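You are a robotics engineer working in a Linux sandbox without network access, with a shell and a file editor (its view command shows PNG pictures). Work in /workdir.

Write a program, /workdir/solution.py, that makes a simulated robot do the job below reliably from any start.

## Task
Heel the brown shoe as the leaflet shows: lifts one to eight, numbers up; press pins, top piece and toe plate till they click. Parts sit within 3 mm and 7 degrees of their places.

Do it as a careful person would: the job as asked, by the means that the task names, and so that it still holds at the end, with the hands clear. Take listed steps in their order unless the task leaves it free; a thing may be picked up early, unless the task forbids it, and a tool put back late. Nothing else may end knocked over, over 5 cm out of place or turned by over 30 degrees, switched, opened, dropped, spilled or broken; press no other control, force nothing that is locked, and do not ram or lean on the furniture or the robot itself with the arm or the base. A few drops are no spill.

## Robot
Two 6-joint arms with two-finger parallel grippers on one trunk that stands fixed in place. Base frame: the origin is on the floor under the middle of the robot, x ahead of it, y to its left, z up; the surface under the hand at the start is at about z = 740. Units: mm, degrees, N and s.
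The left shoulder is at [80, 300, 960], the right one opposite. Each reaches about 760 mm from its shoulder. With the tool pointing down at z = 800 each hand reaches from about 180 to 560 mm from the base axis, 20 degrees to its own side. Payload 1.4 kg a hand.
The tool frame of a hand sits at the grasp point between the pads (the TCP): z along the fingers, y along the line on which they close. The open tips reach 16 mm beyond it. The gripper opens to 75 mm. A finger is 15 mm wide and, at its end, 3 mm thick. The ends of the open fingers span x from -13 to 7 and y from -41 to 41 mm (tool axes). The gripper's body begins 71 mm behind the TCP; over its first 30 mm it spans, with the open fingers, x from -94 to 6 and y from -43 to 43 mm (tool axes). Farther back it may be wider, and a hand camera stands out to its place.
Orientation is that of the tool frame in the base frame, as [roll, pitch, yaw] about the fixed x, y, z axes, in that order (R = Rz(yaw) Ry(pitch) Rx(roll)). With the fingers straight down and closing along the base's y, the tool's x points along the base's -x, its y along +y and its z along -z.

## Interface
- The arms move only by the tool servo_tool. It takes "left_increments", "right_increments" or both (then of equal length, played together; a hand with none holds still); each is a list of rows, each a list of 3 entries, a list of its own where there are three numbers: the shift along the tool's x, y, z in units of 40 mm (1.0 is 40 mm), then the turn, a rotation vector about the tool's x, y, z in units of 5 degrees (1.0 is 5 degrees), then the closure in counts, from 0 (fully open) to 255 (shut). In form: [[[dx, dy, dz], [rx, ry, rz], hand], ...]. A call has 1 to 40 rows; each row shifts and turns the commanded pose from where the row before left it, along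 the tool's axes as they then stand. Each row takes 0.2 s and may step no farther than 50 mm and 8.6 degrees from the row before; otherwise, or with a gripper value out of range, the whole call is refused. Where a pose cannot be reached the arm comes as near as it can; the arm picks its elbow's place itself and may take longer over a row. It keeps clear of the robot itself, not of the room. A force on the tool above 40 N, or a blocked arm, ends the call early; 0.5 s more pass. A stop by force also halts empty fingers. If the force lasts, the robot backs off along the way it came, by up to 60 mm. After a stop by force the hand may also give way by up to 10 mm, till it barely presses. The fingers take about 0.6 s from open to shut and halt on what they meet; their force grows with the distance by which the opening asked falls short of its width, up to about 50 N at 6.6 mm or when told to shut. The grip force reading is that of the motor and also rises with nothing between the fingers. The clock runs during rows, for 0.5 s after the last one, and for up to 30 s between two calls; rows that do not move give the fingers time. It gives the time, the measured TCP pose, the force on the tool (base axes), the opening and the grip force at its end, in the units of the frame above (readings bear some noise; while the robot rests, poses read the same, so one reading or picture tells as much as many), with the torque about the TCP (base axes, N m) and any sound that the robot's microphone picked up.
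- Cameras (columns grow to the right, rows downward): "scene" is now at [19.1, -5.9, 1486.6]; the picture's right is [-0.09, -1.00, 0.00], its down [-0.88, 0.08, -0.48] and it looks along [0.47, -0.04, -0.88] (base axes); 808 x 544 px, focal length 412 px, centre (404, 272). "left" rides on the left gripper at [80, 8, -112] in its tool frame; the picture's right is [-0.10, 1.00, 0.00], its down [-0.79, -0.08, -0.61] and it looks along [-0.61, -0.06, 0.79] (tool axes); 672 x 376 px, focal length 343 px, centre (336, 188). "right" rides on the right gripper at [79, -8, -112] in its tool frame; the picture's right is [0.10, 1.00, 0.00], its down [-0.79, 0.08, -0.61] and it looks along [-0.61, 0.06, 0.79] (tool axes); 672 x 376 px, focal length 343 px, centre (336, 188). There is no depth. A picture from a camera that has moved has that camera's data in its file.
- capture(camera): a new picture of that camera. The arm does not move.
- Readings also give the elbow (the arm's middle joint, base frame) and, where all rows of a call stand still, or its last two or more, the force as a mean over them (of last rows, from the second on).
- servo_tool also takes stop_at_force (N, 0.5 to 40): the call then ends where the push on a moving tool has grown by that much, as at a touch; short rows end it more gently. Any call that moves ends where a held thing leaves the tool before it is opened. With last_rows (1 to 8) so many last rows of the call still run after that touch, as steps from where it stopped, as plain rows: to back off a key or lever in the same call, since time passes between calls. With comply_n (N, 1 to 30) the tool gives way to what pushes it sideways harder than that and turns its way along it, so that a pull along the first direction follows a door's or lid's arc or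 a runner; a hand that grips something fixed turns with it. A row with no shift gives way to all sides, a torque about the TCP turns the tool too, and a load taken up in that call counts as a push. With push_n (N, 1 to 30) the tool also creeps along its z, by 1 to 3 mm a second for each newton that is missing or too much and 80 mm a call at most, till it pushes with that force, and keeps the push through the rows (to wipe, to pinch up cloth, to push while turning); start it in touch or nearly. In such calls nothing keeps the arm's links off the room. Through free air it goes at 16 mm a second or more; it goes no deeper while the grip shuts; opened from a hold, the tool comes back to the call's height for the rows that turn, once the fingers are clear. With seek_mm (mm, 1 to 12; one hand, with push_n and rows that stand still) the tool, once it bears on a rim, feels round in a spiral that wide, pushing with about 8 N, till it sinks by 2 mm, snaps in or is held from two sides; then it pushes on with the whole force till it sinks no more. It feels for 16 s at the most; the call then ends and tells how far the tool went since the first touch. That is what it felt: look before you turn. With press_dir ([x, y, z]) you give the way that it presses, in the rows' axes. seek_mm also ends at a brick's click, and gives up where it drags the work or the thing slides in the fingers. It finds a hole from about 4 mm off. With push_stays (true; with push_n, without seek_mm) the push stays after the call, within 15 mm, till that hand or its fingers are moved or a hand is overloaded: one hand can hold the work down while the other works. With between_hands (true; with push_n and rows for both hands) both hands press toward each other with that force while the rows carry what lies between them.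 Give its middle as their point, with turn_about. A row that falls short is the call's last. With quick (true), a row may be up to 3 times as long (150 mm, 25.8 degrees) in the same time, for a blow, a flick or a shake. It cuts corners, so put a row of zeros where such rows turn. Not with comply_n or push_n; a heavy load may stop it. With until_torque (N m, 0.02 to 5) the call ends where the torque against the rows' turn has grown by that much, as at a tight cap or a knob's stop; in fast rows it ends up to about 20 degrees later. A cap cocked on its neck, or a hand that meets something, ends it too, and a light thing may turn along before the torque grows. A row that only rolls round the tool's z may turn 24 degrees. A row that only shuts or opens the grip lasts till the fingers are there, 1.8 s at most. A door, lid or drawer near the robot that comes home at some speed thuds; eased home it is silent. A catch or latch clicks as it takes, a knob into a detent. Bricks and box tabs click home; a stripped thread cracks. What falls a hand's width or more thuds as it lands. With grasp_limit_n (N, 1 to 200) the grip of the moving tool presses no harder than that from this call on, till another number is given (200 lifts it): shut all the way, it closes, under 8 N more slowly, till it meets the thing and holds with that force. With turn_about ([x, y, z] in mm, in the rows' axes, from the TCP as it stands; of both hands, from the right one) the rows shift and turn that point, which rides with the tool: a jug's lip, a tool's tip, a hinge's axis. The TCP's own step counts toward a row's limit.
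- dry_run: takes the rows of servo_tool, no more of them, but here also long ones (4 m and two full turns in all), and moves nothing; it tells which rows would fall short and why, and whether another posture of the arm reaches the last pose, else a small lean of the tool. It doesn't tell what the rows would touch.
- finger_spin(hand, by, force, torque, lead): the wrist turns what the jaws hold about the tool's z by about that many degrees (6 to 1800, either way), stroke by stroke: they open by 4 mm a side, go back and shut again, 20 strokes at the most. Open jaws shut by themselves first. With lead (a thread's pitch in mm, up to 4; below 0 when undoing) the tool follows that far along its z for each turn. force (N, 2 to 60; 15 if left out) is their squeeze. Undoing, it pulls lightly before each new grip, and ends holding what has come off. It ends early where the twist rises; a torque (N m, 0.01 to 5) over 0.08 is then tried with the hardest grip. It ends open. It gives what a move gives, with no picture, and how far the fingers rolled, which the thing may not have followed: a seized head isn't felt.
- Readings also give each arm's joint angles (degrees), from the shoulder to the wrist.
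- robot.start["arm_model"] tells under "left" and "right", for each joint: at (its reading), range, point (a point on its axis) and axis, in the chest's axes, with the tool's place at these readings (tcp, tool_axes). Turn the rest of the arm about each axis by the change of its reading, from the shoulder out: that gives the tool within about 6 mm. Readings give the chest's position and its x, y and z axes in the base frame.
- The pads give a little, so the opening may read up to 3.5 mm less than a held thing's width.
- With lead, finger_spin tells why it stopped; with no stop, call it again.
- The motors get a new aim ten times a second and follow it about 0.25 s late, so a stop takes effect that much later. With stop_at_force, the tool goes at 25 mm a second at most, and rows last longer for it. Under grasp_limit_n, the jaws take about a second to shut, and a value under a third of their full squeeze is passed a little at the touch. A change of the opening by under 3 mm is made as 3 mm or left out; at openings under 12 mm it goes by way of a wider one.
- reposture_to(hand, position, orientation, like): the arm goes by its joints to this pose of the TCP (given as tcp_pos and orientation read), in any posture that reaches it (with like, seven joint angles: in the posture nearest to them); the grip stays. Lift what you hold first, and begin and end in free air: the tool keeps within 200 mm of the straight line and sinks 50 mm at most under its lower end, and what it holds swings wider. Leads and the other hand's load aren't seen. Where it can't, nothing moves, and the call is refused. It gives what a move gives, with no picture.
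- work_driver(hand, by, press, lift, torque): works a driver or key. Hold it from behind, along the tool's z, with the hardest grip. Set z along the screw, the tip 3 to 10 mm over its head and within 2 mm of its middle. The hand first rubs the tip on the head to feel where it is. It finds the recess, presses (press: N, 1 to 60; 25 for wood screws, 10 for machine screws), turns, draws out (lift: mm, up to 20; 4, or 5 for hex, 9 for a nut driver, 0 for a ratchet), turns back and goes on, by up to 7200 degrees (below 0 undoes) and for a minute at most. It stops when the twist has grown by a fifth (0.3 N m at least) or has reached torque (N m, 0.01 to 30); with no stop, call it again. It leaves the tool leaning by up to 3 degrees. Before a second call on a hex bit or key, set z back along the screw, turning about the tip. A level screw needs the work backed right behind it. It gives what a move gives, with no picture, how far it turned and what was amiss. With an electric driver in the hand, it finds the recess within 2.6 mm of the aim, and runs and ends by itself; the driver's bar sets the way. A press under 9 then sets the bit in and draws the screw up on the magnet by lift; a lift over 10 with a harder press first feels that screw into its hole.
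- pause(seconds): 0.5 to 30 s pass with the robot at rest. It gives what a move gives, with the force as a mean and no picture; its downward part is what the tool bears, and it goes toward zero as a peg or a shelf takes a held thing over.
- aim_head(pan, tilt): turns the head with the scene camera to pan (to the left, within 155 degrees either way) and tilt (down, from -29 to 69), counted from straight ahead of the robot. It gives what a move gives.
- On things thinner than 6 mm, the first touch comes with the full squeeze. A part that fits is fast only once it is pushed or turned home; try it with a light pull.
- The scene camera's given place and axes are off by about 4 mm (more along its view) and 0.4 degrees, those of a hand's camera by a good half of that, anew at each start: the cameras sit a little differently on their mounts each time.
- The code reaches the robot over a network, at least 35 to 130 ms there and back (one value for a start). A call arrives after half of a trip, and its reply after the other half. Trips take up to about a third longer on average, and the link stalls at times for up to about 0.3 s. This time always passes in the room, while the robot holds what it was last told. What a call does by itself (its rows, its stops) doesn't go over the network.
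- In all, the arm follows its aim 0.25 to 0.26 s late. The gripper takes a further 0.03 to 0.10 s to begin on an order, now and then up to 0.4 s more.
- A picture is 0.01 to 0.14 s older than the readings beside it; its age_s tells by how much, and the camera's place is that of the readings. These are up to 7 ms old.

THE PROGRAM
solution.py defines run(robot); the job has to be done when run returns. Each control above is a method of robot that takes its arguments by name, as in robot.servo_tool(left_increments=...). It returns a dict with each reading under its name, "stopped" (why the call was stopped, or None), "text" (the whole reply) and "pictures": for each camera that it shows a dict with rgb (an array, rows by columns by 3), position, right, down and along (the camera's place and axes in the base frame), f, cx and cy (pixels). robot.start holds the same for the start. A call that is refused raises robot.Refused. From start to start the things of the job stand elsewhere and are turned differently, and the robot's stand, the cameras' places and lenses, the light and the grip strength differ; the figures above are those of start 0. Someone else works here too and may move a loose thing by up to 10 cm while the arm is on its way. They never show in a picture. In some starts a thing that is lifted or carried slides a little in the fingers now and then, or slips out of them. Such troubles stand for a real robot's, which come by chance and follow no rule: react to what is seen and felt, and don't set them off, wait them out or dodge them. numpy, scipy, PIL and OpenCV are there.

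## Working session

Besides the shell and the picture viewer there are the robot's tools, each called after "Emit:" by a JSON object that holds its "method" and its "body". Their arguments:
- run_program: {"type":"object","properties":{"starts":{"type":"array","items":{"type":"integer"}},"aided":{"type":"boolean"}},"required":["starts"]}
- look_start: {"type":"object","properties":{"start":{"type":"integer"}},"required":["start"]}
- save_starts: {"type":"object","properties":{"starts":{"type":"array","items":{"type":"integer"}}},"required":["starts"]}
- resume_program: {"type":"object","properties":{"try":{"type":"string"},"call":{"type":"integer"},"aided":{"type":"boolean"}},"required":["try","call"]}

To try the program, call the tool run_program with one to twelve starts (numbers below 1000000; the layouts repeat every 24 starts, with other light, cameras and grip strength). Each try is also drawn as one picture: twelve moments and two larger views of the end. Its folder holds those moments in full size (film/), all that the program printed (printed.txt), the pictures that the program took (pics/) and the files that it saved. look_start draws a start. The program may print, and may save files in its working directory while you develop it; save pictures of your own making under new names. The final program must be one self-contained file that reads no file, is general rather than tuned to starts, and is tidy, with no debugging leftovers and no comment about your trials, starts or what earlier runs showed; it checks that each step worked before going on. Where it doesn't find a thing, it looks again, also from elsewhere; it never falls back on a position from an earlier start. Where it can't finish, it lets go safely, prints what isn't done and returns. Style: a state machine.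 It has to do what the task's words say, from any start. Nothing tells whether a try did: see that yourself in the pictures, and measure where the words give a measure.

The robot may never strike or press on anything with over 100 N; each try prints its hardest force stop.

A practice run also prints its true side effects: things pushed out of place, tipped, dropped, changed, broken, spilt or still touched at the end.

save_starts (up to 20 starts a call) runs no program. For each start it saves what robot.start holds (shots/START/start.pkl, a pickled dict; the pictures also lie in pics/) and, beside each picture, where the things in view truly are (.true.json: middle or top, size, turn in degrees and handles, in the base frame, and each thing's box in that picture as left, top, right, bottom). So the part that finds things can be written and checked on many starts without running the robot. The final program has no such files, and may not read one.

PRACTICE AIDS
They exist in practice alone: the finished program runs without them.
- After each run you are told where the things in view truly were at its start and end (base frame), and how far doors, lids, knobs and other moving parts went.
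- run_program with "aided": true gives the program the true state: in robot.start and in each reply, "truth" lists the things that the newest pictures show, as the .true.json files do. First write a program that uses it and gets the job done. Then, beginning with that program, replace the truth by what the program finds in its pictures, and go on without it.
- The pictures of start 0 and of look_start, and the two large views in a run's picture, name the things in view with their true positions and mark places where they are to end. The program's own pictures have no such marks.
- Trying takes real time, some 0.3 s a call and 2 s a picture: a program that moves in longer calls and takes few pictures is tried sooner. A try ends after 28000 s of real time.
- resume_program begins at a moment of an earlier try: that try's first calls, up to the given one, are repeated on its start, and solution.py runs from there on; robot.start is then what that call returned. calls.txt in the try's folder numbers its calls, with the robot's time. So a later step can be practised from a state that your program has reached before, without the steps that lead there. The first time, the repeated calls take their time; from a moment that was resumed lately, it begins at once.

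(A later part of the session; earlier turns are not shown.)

```bash
cd /workdir; cat src/3_*.py src/4_*.py
```

```text
# ---------------------------------------------------------------- pictures

class Match(NamedTuple):
    """A shape fitted to a picture: its pose in the camera's frame, and how sure that is."""
    frame: np.ndarray
    spread: np.ndarray
    pull: np.ndarray = np.zeros(6)  # how much farther the picture alone would take it
    share: float = 1.0  # of the edges in view, those that were found
    seen: float = 1.0  # of all edges, those in view


class Picture:
    """A picture of a hand camera, in which shapes are searched for and fitted."""
    DIRECTIONS = 12
    FEWEST_POINTS = 16
    HAND_ROW = 0.77  # below this share of the rows a picture shows only the hand

    def __init__(self, shot):
        self.focal = shot["f"]
        self.centre = np.array([shot["cx"], shot["cy"]]) - 0.5
        colours = cv2.GaussianBlur(np.asarray(shot["rgb"], np.float32), (0, 0), 0.7)
        colours = colours[:int(len(colours) * self.HAND_ROW)]
        self.colours = colours * np.float32(150 / max(np.percentile(colours.mean(2), 75), 40))
        self.size = np.array(colours.shape[1::-1])
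        slopes = np.stack([cv2.Sobel(self.colours, -1, *order) for order in ((1, 0), (0, 1))], -1)
        strongest = (slopes ** 2).sum(-1).argmax(-1)
        slopes = np.take_along_axis(slopes, strongest[..., None, None], 2)[:, :, 0]
        whole = slopes.astype(np.int16)
        rows, columns = np.nonzero(cv2.Canny(whole[..., 0].copy(), whole[..., 1].copy(), 24, 44, L2gradient=True))
        self.edge_pixels = np.c_[columns, rows]
        self.edge_ways = unit(slopes[rows, columns][:, ::-1] * (-1, 1))
        self.edge_maps = self.direction_maps(self.edge_pixels, self.edge_ways, self.size, 2.0)

    def project(self, points):
        return points[..., :2] / np.maximum(points[..., 2:], 5) * self.focal + self.centre

    def on_level(self, camera, pixels, height):
        rays = np.c_[(pixels - self.centre) / self.focal, np.ones(len(pixels))] @ camera[:3, :3].T
        return camera[:2, 3] + rays[:, :2] * (height - camera[2, 3]) / np.minimum(rays[:, 2:], -0.05)

    def sample(self, pixels):
        pixels = pixels.astype(np.float32)
        return cv2.remap(self.colours, pixels[..., 0], pixels[..., 1], cv2.INTER_CUBIC,
                         borderMode=cv2.BORDER_REPLICATE)

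    def cover(self, hulls):
        """A mask of what the given convex bodies (in the camera's frame) hide."""
        mask = np.zeros(self.size[::-1], np.uint8)
        for hull in hulls:
            hull = hull[hull[:, 2] > 15]
            if len(hull) > 2:
                cv2.fillConvexPoly(mask, cv2.convexHull(self.project(hull).round().astype(np.int32)), 1)
        return cv2.dilate(mask, np.ones((9, 9), np.uint8))

    def shows(self, points, hidden):
        pixels = self.project(points)
        inside = (points[:, 2] > 40) & (pixels > 4).all(1) & (pixels < self.size - 5).all(1)
        columns, rows = np.clip(pixels, 0, self.size - 1).astype(int).T
        return inside & (hidden[rows, columns] == 0)

    def bins(self, ways):
        return np.round(heading(ways.T) / 180 * self.DIRECTIONS).astype(int) % self.DIRECTIONS

    def direction_maps(self, cells, ways, size, slack):
        """For each direction, a map of how near an edge of about that direction is."""
        inside = (cells >= 0).all(1) & (cells < size).all(1)
        maps = []
        for angle in np.arange(self.DIRECTIONS) * np.pi / self.DIRECTIONS:
            chosen = cells[inside & (np.abs(ways @ (np.cos(angle), np.sin(angle))) > 0.95)]
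            free = np.ones(size[::-1], np.uint8)
            free[chosen[:, 1], chosen[:, 0]] = 0
            distance = np.minimum(cv2.distanceTransform(free, cv2.DIST_L2, 3), 5 * slack)
            maps.append(np.exp(-0.5 * (distance / slack) ** 2))
        return np.array(maps, np.float32)

    def outline(self, shape, frame, hidden):
        """Visible edge points: pixels, directions, pixel change per step, and the share in view."""
        points, ways = shape.edges(inverse(frame)[:3, 3], self.focal)
        shown = self.shows(carry(frame, points), hidden)
        points, ways = points[shown], ways[shown]
        pixels = self.project(carry(frame, points))
        moves = [*np.eye(3), *(np.cross(axis, points) * RAD for axis in np.eye(3)), ways]
        change = np.stack([self.project(carry(frame, points + 0.01 * move)) - pixels for move in moves], -1)
        return pixels, unit(change[..., 6]), change[..., :6] * 100, shown.mean()

    def edge_offsets(self, pixels, ways, reach):
        """How far across each model edge the picture's edge lies, and whether there is one."""
        offsets = np.arange(-reach - 1, reach + 1.01, 0.5)
        across = pixels[:, None] + offsets[:, None] * (ways[:, None, ::-1] * (-1, 1))
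        profile = sum(self.sample(across + along * ways[:, None]) for along in (-1, 0, 1)) / 3
        slope = np.linalg.norm(profile[:, 2:] - profile[:, :-2], axis=2) / np.sqrt(3)
        before, here, after, offsets = slope[:, :-2], slope[:, 1:-1], slope[:, 2:], offsets[2:-2]
        worth = np.minimum(here, 10) * np.exp(-0.5 * (offsets / (0.6 * reach)) ** 2)
        worth *= (here >= before) & (here > after) & (here > 2.5)
        best = np.arange(len(pixels)), worth.argmax(1)
        bend = np.minimum(before[best] - 2 * here[best] + after[best], -1e-6)
        fine = np.clip(0.25 * (before[best] - after[best]) / bend, -0.25, 0.25)
        return offsets[best[1]] + fine, worth[best] > 0

    def best_shift(self, pixels, ways, spread):
        reach = int(min(3.5 * np.sqrt(spread.diagonal().max()) + 2, 45))
        maps = np.pad(self.edge_maps, ((0, 0), (reach, reach), (reach, reach)))
        span = 2 * reach + 1
        votes = sum(maps[way, row:row + span, column:column + span]
                    for (column, row), way in zip(pixels.round().astype(int), self.bins(ways)))
        shifts = np.mgrid[:span, :span][::-1].reshape(2, -1).T - reach
        oddness = (shifts @ np.linalg.inv(spread) * shifts).sum(1)
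        return shifts[(votes.ravel() / len(pixels) - 0.01 * oddness).argmax()]

    def fit(self, shape, expected, spread, hidden):
        """Fits the shape near the expected pose, whose covariance is spread."""
        pixels, _, change, _ = self.outline(shape, expected, hidden)
        if len(pixels) < self.FEWEST_POINTS:
            return None
        common = change.mean(0)
        wander = common @ spread @ common.T + 0.1 * np.eye(2)
        gain = spread @ common.T @ np.linalg.inv(wander)
        root = np.linalg.cholesky(spread - gain @ common @ spread + 1e-6 * np.eye(6))
        _, sizes, modes = np.linalg.svd(change.reshape(-1, 6) @ root / np.sqrt(len(pixels)), full_matrices=False)
        starts = itertools.product(*[(0, 1, -1, 2, -2)[:1 + 2 * int(size / 2.5)] for size in sizes[:2]])
        reaches = (7, 5, 4, 3, 2, 2) if sizes[0] > 4 else (5, 3, 2, 2) if sizes[0] > 1 else (3, 2, 2)
        best = None
        for start in sorted(starts, key=np.linalg.norm):
            moved = root @ (start @ modes[:2])
            pixels, ways, _, _ = self.outline(shape, expected @ step(moved), hidden)
            if len(pixels) >= self.FEWEST_POINTS:
                moved += gain @ self.best_shift(pixels, ways, wander)
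                match = self.refine(shape, expected, spread, hidden, moved, reaches)
                if match and not (best and best.share >= match.share):
                    best = match
                if best and best.share > 0.93:
                    break
        return best

    def refine(self, shape, expected, spread, hidden, moved, reaches):
        stiffness = np.linalg.inv(spread + 1e-6 * np.eye(6))
        for reach in reaches:
            pixels, ways, change, seen = self.outline(shape, expected @ step(moved), hidden)
            if len(pixels) < self.FEWEST_POINTS:
                return None
            misses, found = self.edge_offsets(pixels, ways, reach)
            slopes = np.einsum("ni,nij->nj", ways[:, ::-1] * (-1, 1), change)
            for scale in (reach / 2, reach / 4, reach / 5):
                weighted = slopes.T * found / (1 + (misses / scale) ** 2) / (reach / 4) ** 2
                better = np.linalg.solve(weighted @ slopes + stiffness, weighted @ misses - stiffness @ moved)
                moved, misses = moved + better, misses - slopes @ better
        frame = expected @ step(moved)
        noise = np.linalg.inv(weighted @ slopes + 1e-3 * np.eye(6))
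        depth = np.r_[inverse(frame)[:3, 3] * shape.size_doubt, 0, 0, 0]
        return Match(frame, noise + np.diag(shape.doubt ** 2) + np.outer(depth, depth), noise @ weighted @ misses,
                     (found & (np.abs(misses) < 0.9)).mean(), seen)

    def candidates(self, camera, hidden, shapes, height, cell, count=4):
        """For each shape, the likeliest poses in which it lies flat with its origin at that height."""
        free = hidden[self.edge_pixels[:, 1], self.edge_pixels[:, 0]] == 0
        pixels, onward = self.edge_pixels[free], (self.edge_pixels + self.edge_ways)[free]
        spots = self.on_level(camera, pixels, height)
        spots = spots[np.linalg.norm(spots - camera[:2, 3], axis=1) < 1.7 * (camera[2, 3] - height)]
        if len(spots) < 20:
            return [[] for _ in shapes]
        low, size = spots.min(0), (np.ptp(spots, axis=0) / cell).astype(int) + 1
        margin = int(max(np.linalg.norm(shape.size) for shape in shapes) / 2 / cell) + 2

        @functools.cache
        def maps_at(rise):
            spots = self.on_level(camera, pixels, height + rise)
            ways = unit(self.on_level(camera, onward, height + rise) - spots)
            maps = self.direction_maps(((spots - low) / cell).round().astype(int) + margin, ways, size + 2 * margin, 1)
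            return [*(maps - 0.7 * maps.mean(0)), -maps.max(0)]

        def votes(shape, rotation):
            chosen = np.linspace(0, len(shape.rim) - 1, 44).astype(int)
            points = np.vstack([shape.rim[chosen], shape.plain])
            kinds = [*self.bins(shape.rim_way[chosen] @ rotation.T)] + [-1] * len(shape.plain)
            cells = ((points - shape.middle) @ rotation[:2].T / cell).round().astype(int) + margin
            return sum(maps_at(12 * round(z / 12))[kind][y:y + size[1], x:x + size[0]]
                       for (x, y), kind, z in zip(cells, kinds, points[:, 2])) / len(chosen)

        turns = [turn(UP * angle) for angle in range(0, 360, 6)]
        results = []
        for shape in shapes:
            scores = np.array([votes(shape, rotation) for rotation in turns])
            best, found = scores.max(0), []
            while len(found) < count and best.max() > 0.15:
                y, x = np.unravel_index(best.argmax(), best.shape)
                middle = pose(turns[scores[:, y, x].argmax()], (*(low + np.array([x, y]) * cell), height))
                found.append(middle @ shift(*-shape.middle[:2]))
                cv2.circle(best, (int(x), int(y)), 6, 0, -1)
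            results.append(found)
        return results

    def number(self, frame):
        """The number on the lift at that pose, or None. Odd numbers are dark, even ones light."""
        y, x = np.mgrid[-8.5:9, 6.5:-7:-1]
        patches = [self.sample(self.project(carry(frame, np.dstack([x, y + middle, 0 * x])))).mean(2)
                   for middle in NUMERAL_Y]
        likeness = [max(((-1) ** number * cv2.matchTemplate(
            patch, cv2.GaussianBlur(numeral.astype(np.float32), (0, 0), 0.8), cv2.TM_CCOEFF_NORMED)).max()
            for patch in patches) for number, numeral in enumerate(NUMERALS, 1)]
        return int(np.argmax(likeness)) + 1 if max(likeness) > 0.7 else None

    def face(self, shape, frame, hidden):
        """What the top face of the shape shows: a lift's number, else its colour."""
        if isinstance(shape.face, int):
            return self.number(frame)
        points = carry(frame, np.vstack([shape.middle + share * (shape.rim - shape.middle) for share in (0.5, 0.8)]))
        points = points[self.shows(points, hidden)]
        if not len(points):
            return None
        red, green, blue = np.median(self.sample(self.project(points)[None])[0], axis=0)
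        if blue > 1.45 * red + 5:
            return "blue"
        if blue > 0.8 * red - 3:
            return "black" if green < 70 else "grey"
        if green < 0.66 * red:
            return "red"
        holes = carry(frame, np.reshape([ring.mean(0) for ring, _ in shape.marks], (-1, 3)))
        holes = self.project(holes[self.shows(holes, hidden)])
        return "tan, drilled" if len(holes) > 1 and self.sample(holes[None])[..., 0].max() < 0.85 * red else "tan"


# ---------------------------------------------------------------- arms and things, as estimated

class Chain:
    """The kinematics of one arm, as its readings give them."""

    def __init__(self, start, side):
        model = start["arm_model"][side]
        self.joints = [index for index, (low, high) in enumerate(model["range"]) if high > low]
        chest = pose(squared_up(start["chest axes"]), start["chest position"])
        self.zero, self.limits, points, axes = (
            np.array(model[key], float)[self.joints] for key in ("at", "range", "point", "axis"))
        self.points, self.axes = carry(chest, points), unit(axes @ chest[:3, :3].T)
        self.tool = chest @ pose(squared_up(model["tool_axes"]), model["tcp"])

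    def forward(self, angles):
        """The tool's pose, and its motion about the origin for one degree of each joint."""
        rotation, position, axes, points = np.eye(3), np.zeros(3), [], []
        for axis, point, angle in zip(self.axes, self.points, angles - self.zero):
            axes.append(rotation @ axis)
            points.append(rotation @ point + position)
            rotation = rotation @ turn(axis * angle)
            position = points[-1] - rotation @ point
        return pose(rotation, position) @ self.tool, np.c_[np.cross(points, axes) * RAD, axes].T

    def solve(self, goal):
        """Joint angles for a pose of the tool, or None."""
        angles = self.zero.copy()
        angles[0] = heading(goal[:3, 3] - 150 * goal[:3, 2] - self.points[0])
        for _ in range(25):
            tool, motion = self.forward(angles)
            miss = step_between(tool, goal)
            if np.abs(miss).max() < 0.005:
                return angles
            weights = np.array([1, 1, 1, 4, 4, 4])
            slopes = adjoint(inverse(tool)) @ motion * weights[:, None]
            change = np.linalg.solve(slopes.T @ slopes + 0.01 * np.eye(6), slopes.T @ (miss * weights))
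            angles = angles + change * min(1, 25 / np.abs(change).max())
        return None


class Filter:
    """A Kalman filter over all unknown errors."""

    def __init__(self):
        self.values, self.spread = np.zeros(0), np.zeros((0, 0))

    def add(self, doubts):
        slots = slice(len(self.values), len(self.values) + len(doubts))
        self.values, self.spread = np.pad(self.values, (0, len(doubts))), np.pad(self.spread, (0, len(doubts)))
        self.fade(slots, 0, doubts)
        return slots

    def fade(self, slots, kept, doubts):
        """Keeps that share of what is known about the slots and adds new doubt."""
        kept = np.broadcast_to(kept, len(doubts))
        self.values[slots] *= kept
        self.spread[slots] *= kept[:, None]
        self.spread[:, slots] *= kept
        self.spread[slots, slots] += np.diag(np.square(doubts))

    def relation(self, viewer, body):
        """The body's pose in the viewer's frame, and how it steps with each unknown."""
        (origin, origin_slopes), (frame, slopes) = viewer.estimate(), body.estimate()
        return inverse(origin) @ frame, adjoint(inverse(frame)) @ (slopes - origin_slopes)

    def learn(self, camera, body, match, most_oddness=40):
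        """Takes in a match unless it is at odds with what is known."""
        before = self.values.copy()
        for _ in range(3):
            frame, slopes = self.relation(camera, body)
            news = step_between(frame, match.frame) + match.pull + slopes @ (self.values - before)
            weight = np.linalg.inv(slopes @ self.spread @ slopes.T + match.spread)
            gain = self.spread @ slopes.T @ weight
            self.values = before + gain @ news
        if news @ weight @ news > most_oddness:
            self.values = before
            return False
        self.spread -= gain @ slopes @ self.spread
        self.spread = (self.spread + self.spread.T) / 2
        return True

    def estimate(self):
        """The room itself, as the parent of all that lies free."""
        return np.eye(4), np.zeros((6, len(self.values)))


class Body:
    """Something with an uncertain pose on a parent: the room, a hand or another body."""

    def __init__(self, knowledge, name, shape):
        self.knowledge, self.name, self.shape = knowledge, name, shape
        self.slots = knowledge.add(np.zeros(6))
        self.parent = self.local = self.last_seen = None

    def put(self, parent, local, doubts):
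        self.parent, self.local = parent, local
        self.knowledge.fade(self.slots, 0, doubts)

    def loosen(self, doubts):
        self.knowledge.fade(self.slots, 1, doubts)

    def forget(self):
        """Gives up its place, and only remembers where to begin a search."""
        self.parent, self.last_seen = None, self.frame

    def hand_to(self, parent, doubts):
        """Leaves the body where it is, but lets it ride with another parent from now on."""
        knowledge = self.knowledge
        mapping = np.eye(len(knowledge.values))
        self.local, mapping[self.slots] = knowledge.relation(parent, self)
        self.parent = parent
        knowledge.values[self.slots] = 0
        knowledge.spread = mapping @ knowledge.spread @ mapping.T
        self.loosen(doubts)

    def estimate(self):
        if not self.parent:
            return self.last_seen, self.knowledge.estimate()[1]
        origin, slopes = self.parent.estimate()
        frame = origin @ self.local @ step(self.knowledge.values[self.slots])
        slopes[:, self.slots] += adjoint(frame)
        return frame, slopes

    @property
    def frame(self):
        return self.estimate()[0]


class Hand:
    """Where a hand truly is: its readings, with joint offsets, sag, slack and a shifted base."""
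    SLACK = np.array([0.15, 0.1, 0.1, 0.15, 0.15, 0.15])

    def __init__(self, knowledge, start, side):
        self.knowledge, self.name, self.shape = knowledge, side, Fingers()
        self.chain = Chain(start, side)
        self.offsets = knowledge.add([0.6, 1.5, 1.5, 3.5, 1.5, 2.0])
        self.sag = knowledge.add([0, 0.8, 1.2, 1.5, 1.0, 1.5])
        self.slack = knowledge.add(self.SLACK)
        self.base = knowledge.add([12, 8, 10])
        self.read(start)
        self.last_angles = self.angles
        shot = start["pictures"][side]
        lens = pose(squared_up([shot["right"], shot["down"], shot["along"]]), shot["position"])
        self.camera = Body(knowledge, "camera", None)
        self.camera.put(self, inverse(self.reading) @ lens, [1.4, 1.4, 2.7, 0.25, 0.25, 0.25])

    def read(self, reply):
        roll, pitch, yaw = reply[self.name + "_orientation"]
        self.reading = shift(*reply[self.name + "_tcp_pos"]) @ spin(z=yaw) @ spin(y=pitch) @ spin(x=roll)
        angles = np.array(reply[self.name + "_joint angles"], float)[self.chain.joints]
        tool, motion = self.chain.forward(angles)
        slopes = adjoint(inverse(tool)) @ motion
        self.angles = angles + np.linalg.solve(slopes.T @ slopes + 0.1 * np.eye(6),
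                                               slopes.T @ step_between(tool, self.reading))
        self.opening = self.shape.opening = reply[self.name + "_opening"]
        self.force = np.array(reply.get(self.name + "_mean force", reply[self.name + "_force"]), float)

    def drift(self):
        """The slack in the joints changes as they move."""
        moved = np.abs(self.angles - self.last_angles)
        lost = np.full(6, 0.01 + (np.linalg.norm(moved) / 25) ** 2)
        lost[0] += 0.03 + 2 * moved[0]
        kept = np.exp(-lost)
        self.knowledge.fade(self.slack, kept, self.SLACK * np.sqrt(1 - kept ** 2))
        self.last_angles = self.angles

    def levers(self, angles):
        tool, motion = self.chain.forward(angles)
        return (adjoint(shift(*-tool[:3, 3])) @ motion)[2] / 7

    def joint_errors(self, levers):
        values = self.knowledge.values
        return values[self.offsets] + values[self.slack] + values[self.sag] * levers

    def estimate(self, angles=None):
        angles = self.angles if angles is None else angles
        levers = self.levers(angles)
        tool, motion = self.chain.forward(angles + self.joint_errors(levers))
        base = shift(*self.knowledge.values[self.base])
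        slopes = np.zeros((6, len(self.knowledge.values)))
        slopes[:, self.offsets] = slopes[:, self.slack] = adjoint(base) @ motion
        slopes[:, self.sag] = slopes[:, self.offsets] * levers
        slopes[:3, self.base] = np.eye(3)
        return base @ tool, slopes

    @property
    def frame(self):
        return self.estimate()[0]

    def angles_for(self, goal):
        """The readings at which the tool truly has that pose, or None."""
        angles = self.chain.solve(shift(*-self.knowledge.values[self.base]) @ goal)
        if angles is None:
            return None
        rough = angles - self.joint_errors(self.levers(angles))
        return angles - self.joint_errors(self.levers(rough))


class World:
    """All the things of the job, and how pictures tell where they are."""
    GOOD_SHARE = 0.6

    def __init__(self):
        self.room = Filter()
        self.things = {name: Body(self.room, name, shape) for name, shape in SHAPES.items()}
        self.shoe, self.block = self.things["shoe"], self.things["block"]
        self.buried = set()

    def known(self):
        return [thing for thing in self.things.values() if thing.parent and thing not in self.buried
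                and (self.shoe.parent or thing.parent is not self.shoe)]

    def hidden(self, hand, picture, body):
        """A mask of what hides the body: the fingers and all things that reach higher."""
        def top(thing):
            return thing.frame[2, 3] if thing is self.shoe else carry(thing.frame, thing.shape.corners)[:, 2].max()

        front = []
        if body is not hand:
            level = top(body) + 2
            front = [thing for thing in self.things.values() if thing.parent and top(thing) > level]
            if body.parent is not hand or body.name in PINS:
                front.append(hand)
        view = inverse(hand.camera.frame)
        return picture.cover([carry(view @ other.frame, hull) for other in front for hull in other.shape.hulls()])

    def match(self, hand, picture, body):
        expected, slopes = self.room.relation(hand.camera, body)
        return picture.fit(body.shape, expected, slopes @ self.room.spread @ slopes.T,
                           self.hidden(hand, picture, body))

    def track(self, hand, picture, body):
        """Looks for the body where it is expected; tells whether it is there."""
        match = self.match(hand, picture, body)
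        return bool(match and match.share > self.GOOD_SHARE and match.seen > (0.1 if body is self.shoe else 0.2)
                    and self.room.learn(hand.camera, body, match))

    def follow(self, hand, picture, body):
        """Looks for a body that may have slid or tipped a little; tells whether it is found."""
        before = self.room.spread.copy()
        for share in (0.3, 1):
            body.loosen(share * self.play_of(body))
            match = self.match(hand, picture, body)
            if match and match.share > 0.75 and match.seen > 0.25 and self.room.learn(hand.camera, body, match):
                return True
        self.room.spread = before
        return False

    def play_of(self, body):
        """How far a body may slide and turn unnoticed, by what holds it."""
        if body.parent is self.room:
            return np.array([6, 6, 0.2 if body is self.shoe else 4, 0.3, 0.3, 5])
        if isinstance(body.parent, Hand):
            return np.array([5, 5, 4, 10, 10, 0] if body.name in PINS else [1, 5, 3, 12, 4, 5])
        return np.array([0.5, 0.5, 4, 3, 3, 0] if body.name in PINS else [1, 1, 10, 5, 5, 3])

    def track_all(self, hand, picture):
        view = inverse(hand.camera.frame)
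        nothing = picture.cover([])
        near = [thing for thing in self.known()
                if picture.shows(carry(view @ thing.frame, thing.shape.corners), nothing).any()
                and np.linalg.norm((view @ thing.frame)[:3, 3]) < (260 if thing.name in PINS else 450)]
        return [thing for thing in near if self.track(hand, picture, thing)]

    def vacant(self, frame):
        """Whether no known thing is in that place."""
        if self.shoe.parent and (np.abs(carry(inverse(self.shoe.frame), frame[:3, 3]) - STAND[0]) < STAND[1])[:2].all():
            return False
        return all(np.linalg.norm((thing.frame - frame)[:3, 3]) > 20
                   for thing in self.known() if thing is not self.block and thing.name not in PINS)

    def verify(self, hand, picture, thing, guess, doubts):
        """Takes the guessed place of a flat thing if its outline and face are seen there."""
        thing.put(self.room, guess, doubts)
        match, hidden = self.match(hand, picture, thing), self.hidden(hand, picture, thing)
        thing.parent = None
        least = {self.shoe: 0.87, self.block: 0.8}.get(thing, 0.72)
        if not (match and match.share > least and match.seen > 0.65 and self.vacant(guess)
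                and picture.face(thing.shape, match.frame, hidden) == thing.shape.face):
            return False
        thing.put(self.room, guess, [40, 40, *doubts[2:5], 15])
        if not self.room.learn(hand.camera, thing, match, 20):
            thing.parent = None
        return thing.parent is not None

    def discover(self, hand, picture, things):
        """Searches the whole picture for those of the flat things whose places are not known."""
        parts = [thing for thing in things if thing not in (self.shoe, self.block) and thing.name not in PINS]
        searches = [(parts, 11.0, 6.0, 2.0, 0), ([self.block], BLOCK_HEIGHT, 0.5, 2.0, 0)]
        searches += [([self.shoe], SEAT_HEIGHT, 0.5, 5.0, tip) for tip in (0, 2, -2, 4, -4)]
        hidden = picture.cover([carry(inverse(hand.camera.frame) @ hand.frame, hull) for hull in hand.shape.hulls()])
        for group, height, height_doubt, cell, tip in searches:
            group = [thing for thing in group if thing in things and not thing.parent]
            if group:
                guesses = picture.candidates(hand.camera.frame @ spin(x=tip), hidden,
                                             [thing.shape for thing in group], BOARD_Z + height, cell)
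                for thing, frames in zip(group, guesses):
                    any(self.verify(hand, picture, thing, frame, [cell, cell, height_doubt, 0.2, 0.2, 5])
                        for frame in frames)
```

```bash
cd /workdir; cat src/5_*.py src/6_*.py
```

```text
# ---------------------------------------------------------------- moving an arm

class Setback(Exception):
    """A step did not work out."""


class Missing(Setback):
    """A thing is not where it was expected."""

    def __init__(self, thing):
        super().__init__(f"the {thing.name} is not where it was expected")
        self.thing = thing


def raised(frame, height):
    return shift(z=height) @ frame


def hand_pose(point, yaw, tilt):
    """The tool's pose with the fingertips at the point, leaning forward by tilt toward yaw."""
    return shift(*point) @ spin(z=yaw) @ spin(y=180 - tilt) @ shift(*-FINGERTIP)


class Arm(Hand):
    """Moves a hand whose joints are soft and stick: far, finely, and with a given force."""
    STIFFNESS = np.array([80, 80, 80, 10, 10, 10]) * RAD  # N m for each degree
    STICKING = np.array([0.3, 0.9, -0.9, 0.6, 0.45, 0.45])  # lead at which a joint breaks loose
    TRAILING = np.array([0.2, 0.6, 0.6, 0.4, 0.3, 0.3])  # lead at which it comes to rest
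    DROOP = np.array([0, 0.25, 0, 0, 0, 0])
    SHAKE = (2, -1.8, 1.6, -1.45, 1.3, -1.15, 1, -0.85, 0)
    SHOULDER = np.eye(6)[1]

    def __init__(self, robot, knowledge, side):
        super().__init__(knowledge, robot.start, side)
        self.robot = robot
        self.aim, self.aim_angles = self.reading, self.angles
        self.bias = np.zeros(6)
        self.wrist_lead = 8.5  # the robot takes a wrist that lags much more as blocked
        self.closure = 0
        self.clicks = 0
        self.outward = np.sign(self.chain.points[0][1])

    def comfort(self, angles):
        """Degrees to spare before a joint's limit or a stretched elbow."""
        if angles is None:
            return -np.inf
        low, high = self.chain.limits.T
        return min((angles - low).min(), (high - angles).min(), angles[2] - 32)

    def facing(self, frame):
        """The yaw at which the hand points from its shoulder to that place."""
        return heading(frame[:3, 3] - self.chain.points[0])

    def send(self, frames, **options):
        """Aims at the poses in turn; tells whether all of them were played."""
        rows = []
        for frame in frames:
            count = int(np.ceil(max(np.linalg.norm(step_between(self.aim, frame).reshape(2, 3), axis=1) / (48, 8.4))))
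            for left in range(max(count, 1), 0, -1):
                change = step_between(self.aim, frame) / left
                rows.append([(change[:3] / 40).tolist(), (change[3:] / 5).tolist(), self.closure])
                self.aim = self.aim @ step(change)
        for first in range(0, len(rows), 40):
            reply = self.robot.servo_tool(**{self.name + "_increments": rows[first:first + 40]}, **options)
            self.read(reply)
            self.clicks += sum(str(reply.get("heard")).count(sound) for sound in ("snap", "click"))
            if reply["stopped"] or "out of reach" in reply["text"]:
                self.aim, self.aim_angles = self.reading, self.angles
                return False
        return True

    def play(self, path, **options):
        self.aim_angles = path[-1]
        if not self.send([self.chain.forward(angles)[0] for angles in path], **options):
            raise Setback("the arm was stopped")

    def line(self, start, end, pace=38):
        """Joint angles from start to end, about pace millimetres of the tool apart."""
        change = step_between(self.chain.forward(start)[0], self.chain.forward(end)[0]).reshape(2, 3)
        count = int(max(np.linalg.norm(change, axis=1) * (1, 5)) / pace) + 1
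        return list(np.linspace(start, end, count + 1)[1:])

    def settle(self, goal, shaken=range(6), by_way_of=()):
        """Brings the joints to the goal. A fading shake frees those named from their friction."""
        way = goal - self.angles
        if len(by_way_of):
            way, self.bias = np.zeros((2, 6))
        shaken = np.isin(range(6), shaken)
        aim = goal - self.DROOP + np.where(shaken, -self.bias, self.TRAILING * np.sign(way))
        self.play([*by_way_of] + [aim - way * max(0, 0.7 - 0.25 * index) + self.STICKING * shaken * size
                                  for index, size in enumerate(self.SHAKE)])
        self.bias += shaken * np.clip(self.angles - goal, -1, 1) * (0.5 if np.abs(way).max() < 2 else 0.25)

    def approach(self, goal, spot, leeway, rounds=3):
        """Brings the spot (a frame on the tool) to the goal, with as few joints as will do it."""
        for _ in range(rounds):
            frame, slopes = self.estimate()
            miss = step_between(frame @ spot, goal) / leeway
            if np.abs(miss).max() < 1:
                return
            slopes = adjoint(inverse(frame @ spot)) @ slopes[:, self.offsets] / np.array(leeway)[:, None]
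            for joints in ([3, 4, 5], [2, 3, 4, 5], [1, 2, 3, 4, 5], [0, 2, 3, 4, 5], [0, 1, 2, 3, 4, 5]):
                part = slopes[:, joints]
                change = np.linalg.solve(part.T @ part + 0.003 * np.eye(len(joints)), part.T @ miss)
                if np.abs(miss - part @ change).max() < 0.6:
                    break
            angles = self.angles.copy()
            angles[joints] += change
            self.settle(angles, [j for j in joints if j != 1 or abs(angles[1] - self.angles[1]) < 0.6])

    def swung(self, frame, height):
        """Where a frame on the hand gets to when the shoulder alone raises it by that height."""
        motion = adjoint(inverse(frame)) @ self.estimate()[1][:, self.offsets] @ self.SHOULDER
        return frame @ step(motion * height / (frame[2, :3] @ motion[:3]))

    def swing(self, height):
        """Raises or lowers the hand gently by its shoulder alone, which keeps it true sideways.
        Gives the height that is still missing, as when something is in the way."""
        lever = 7 * self.levers(self.angles)[1]
        way, aim = np.sign(height / lever), self.angles - self.DROOP
        goal, lead = self.angles[1] + height / lever, self.TRAILING[1]
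        for _ in range(3):
            aim[1] = goal - self.DROOP[1] + way * lead
            self.play([aim - self.SHOULDER * (goal - self.angles[1]) * share for share in (0.6, 0.3, 0)])
            missing = way * (goal - self.angles[1])
            if missing < 0.12 or lead > 1.5:
                break
            lead += missing
        return missing * abs(lever)

    def bear(self, force):
        """Lets the fingertips push down with that force, slanted outward if the wrist needs relief."""
        frame, slopes = self.estimate()
        leads = (adjoint(shift(*-carry(frame, FINGERTIP))) @ slopes[:, self.offsets])[:3] / RAD / 1000 / self.STIFFNESS
        down, outward = -force * UP @ leads, turn(UP * self.facing(frame))[:, 0] @ leads
        lead = down - outward * max(down[3] - self.wrist_lead, 0) / outward[3]
        self.play(self.line(self.aim_angles, self.angles - self.DROOP + lead, 15))

    def push(self, most):
        """Pushes down harder and harder, up to that force, and eases off. Tells whether it clicked."""
        before, start = self.clicks, self.frame
        try:
            for force in range(4, most + 1, 4):
                clicked = self.clicks > before
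                self.bear(force)
                if clicked or np.linalg.norm((self.frame - start)[:2, 3]) > 6 + 0.35 * force:
                    break
            self.bear(force / 3)
        except Setback:
            self.wrist_lead *= 0.8
        self.bear(0)
        return self.clicks > before

    def grip(self, opening, **options):
        self.closure = int(round(255 * (1 - np.clip(opening / 75, 0, 1))))
        self.play([self.aim_angles], **options)


# ---------------------------------------------------------------- getting about and looking

class Bench:
    """Both arms over the board: free ways for them, and looking for things."""
    BODY = np.array([*itertools.product((-95, -45, 7), (-44, 0, 44), (-71, -100)),
                     *itertools.product((-74, -14), (-30, 30), (-140, -180)),
                     *itertools.product((65, 98), (-25, 25), (-95, -125))], float)
    FINGER_BACKS = [(x, 24, z) for x, z in ((7, -56), (-20, -56), (-45, -56), (-70, -70), (-94, -85))]
    CLEAR = 20.0
    # Where the left hand looks from (x, y, z, yaw, tilt); the right one mirrors it.
    FIRST_VIEWS = [(430, 200, 960, -10, 5), (300, 50, 950, 0, 0), (440, 90, 980, -15, 10)]
    MORE_VIEWS = [(400, 20, 1010, -10, 10), (480, 120, 1000, -25, 20), (330, 230, 960, 0, 0), (240, 120, 940, 0, 0)]

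    def __init__(self, robot):
        self.robot = robot
        self.world = World()
        self.things, self.shoe, self.block = self.world.things, self.world.shoe, self.world.block
        self.pins = [self.things[name] for name in PINS]
        self.arms = [Arm(robot, self.world.room, side) for side in ("left", "right")]
        self.parked = set()
        self.extent = dict.fromkeys(self.arms, 0)

    def load(self, arm):
        return next((thing for thing in self.things.values() if thing.parent is arm), None)

    def bulk(self, opening):
        """Points on the hand, without the fingers' ends."""
        return np.vstack([self.BODY, *both_fingers(self.FINGER_BACKS, opening)])

    def room_for(self, points):
        """A function that tells how far these points of the tool, at a pose, are from all obstacles."""
        ways = np.array([turn(UP * angle)[:, 0] for angle in range(0, 360, 15)] + [UP])
        obstacles = [] if self.shoe.frame is None else [carry(self.shoe.frame, self.shoe.shape.outline + 9 * UP)]
        obstacles += [carry(pin.frame, pin.shape.corners) for pin in self.pins if pin.parent is self.block]
        extents = [(obstacle @ ways.T).max(0) for obstacle in obstacles]

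        def room(frame):
            along = carry(frame, points) @ ways.T
            return min([along[:, -1].min() - BOARD_Z - 17, *((along - extent).max(1).min() for extent in extents)])
        return room

    def way_out(self, arm, angles, room):
        """Joint angles that lead straight up from the given ones until the hand is clear."""
        path, frame = [angles], arm.estimate(angles)[0]
        while room(frame) < self.CLEAR + 5 and len(path) < 16:
            higher = arm.angles_for(raised(frame, 15))
            if arm.comfort(higher) < 2:
                higher = path[-1] - 2 * arm.SHOULDER
            path.append(higher)
            frame = arm.estimate(higher)[0]
        return path

    def route(self, arm, goal):
        """Joint angles that lead over all obstacles to the goal angles."""
        load = self.load(arm)
        room = self.room_for(np.vstack([self.bulk(arm.opening), *both_fingers(FINGER_HULL, arm.opening),
                                        carry(load.local, load.shape.corners) if load else FINGERTIP]))
        out, back = self.way_out(arm, arm.angles, room), self.way_out(arm, goal, room)

        @functools.cache
        def free(start, end):
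            return all(room(arm.estimate(angles)[0]) > self.CLEAR for angles in arm.line(np.array(start), np.array(end), 20))

        bends = [np.array([0, -back_by, fold * back_by, 0, 0, 0])
                 for back_by in (0, 6, 12, 18, 25, 33) for fold in (0, 0.6)]
        for first, second in sorted(itertools.product(bends[1:], repeat=2), key=lambda pair: np.abs(pair).sum()):
            stops = [out[-1], out[-1] + first, back[-1] + second, back[-1]]
            legs = [(start, end) for start, end in zip(stops, stops[1:]) if np.any(start != end)]
            if all(free(tuple(start), tuple(end)) for start, end in legs):
                return out[1:] + [angles for leg in legs for angles in arm.line(*leg)] + back[::-1]
        raise Setback("there is no free way for the hand")

    def park(self, arm):
        """Draws the arm back to its side, but not beyond the things, where furniture may stand."""
        if arm not in self.parked:
            home = hand_pose((290, arm.outward * np.clip(self.extent[arm] - 40, 200, 350), 960), 0, 10)
            arm.play(self.route(arm, arm.angles_for(home)))
            self.parked.add(arm)

    def travel(self, arm, goal, exactly=False):
        """Takes the tool to the goal pose, with the other arm out of the way."""
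        angles = arm.angles_for(goal)
        if arm.comfort(angles) < 1:
            raise Setback("the place is out of reach")
        for other in self.arms:
            if other is not arm:
                self.park(other)
        self.parked.discard(arm)
        if exactly:
            arm.settle(angles, by_way_of=self.route(arm, angles))
        else:
            arm.play(self.route(arm, angles))

    def picture(self, arm):
        arm.drift()
        return Picture(self.robot.capture(camera=arm.name)["pictures"][arm.name])

    def expect(self, arm, *things):
        """Takes a picture and learns from it. The things named have to be about where they were."""
        load = self.load(arm)
        if load:
            load.loosen([0.15, 0.15, 0.15, 0.4, 0.4, 0.4])
        picture = self.picture(arm)
        seen = self.world.track_all(arm, picture)
        for thing in things:
            if thing not in seen and not self.world.follow(arm, picture, thing):
                raise Missing(thing)

    def viewpoint(self, arm, point, yaw, tilt=0):
        """A pose with the fingertips at the point, tilted no more than the reach demands."""
        poses = (hand_pose(point, yaw, more) for more in range(tilt, 56, 4))
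        return next((frame for frame in poses if arm.comfort(arm.angles_for(frame)) > 5), None)

    def view_of(self, arm, point, distance, yaw=0):
        """A pose from which the camera sees the point beyond the fingertips, at that distance."""
        spot = shift(*-carry(arm.camera.local, distance * unit(np.array([0, -0.22, 1]))))
        poses = (pose(hand_pose(point, yaw, tilt)[:3, :3], point) @ spot for tilt in range(4, 56, 4))
        return next((frame for frame in poses if arm.comfort(arm.angles_for(frame)) > 10), None)

    def study(self, arm, picture):
        """Learns from the picture and searches it for all flat things whose places are not known."""
        self.world.track(arm, picture, arm)
        self.world.track_all(arm, picture)
        self.world.discover(arm, picture, list(self.things.values()))

    def scan(self, arm, point, yaw=0, tilt=0):
        frame = self.viewpoint(arm, point, yaw, tilt)
        if frame is not None:
            self.travel(arm, frame)
            self.study(arm, self.picture(arm))

    def rise(self):
        """Studies the first pictures and lifts both hands from where they stand."""
        for arm in self.arms:
            self.study(arm, Picture(self.robot.start["pictures"][arm.name]))
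            self.extent[arm] = max((arm.outward * thing.frame[1, 3] for thing in self.world.known()), default=0)
            higher = self.viewpoint(arm, carry(arm.frame, FINGERTIP) + (-30, 0, 90), 0)
            arm.play(arm.line(arm.angles, arm.angles_for(higher)))

    def sweep(self, views, wanted=()):
        """Looks over the board from those views with each hand, or until all wanted things are found."""
        for arm in self.arms[::-1]:
            for x, y, z, yaw, tilt in views:
                if not (wanted and all(thing.parent for thing in wanted)):
                    self.scan(arm, (x, arm.outward * y, z), arm.outward * yaw, tilt)

    def search(self, thing):
        """Looks for a thing around the place where it was last seen, then everywhere."""
        if thing.frame is not None:
            x, y = (thing.frame @ shift(*thing.shape.middle))[:2, 3]
            arm = max(self.arms, key=lambda arm: arm.outward * y)
            for ahead, aside, z in ((-50, 0, 960), (-120, -70, 960), (10, -50, 980)):
                if not thing.parent:
                    out = min(arm.outward * y + aside, max(self.extent[arm], 250))
                    self.scan(arm, (x + ahead, arm.outward * out, z))
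        self.sweep(self.FIRST_VIEWS + self.MORE_VIEWS, [thing])
        if not thing.parent:
            raise Setback(f"the {thing.name} is nowhere to be seen")
```

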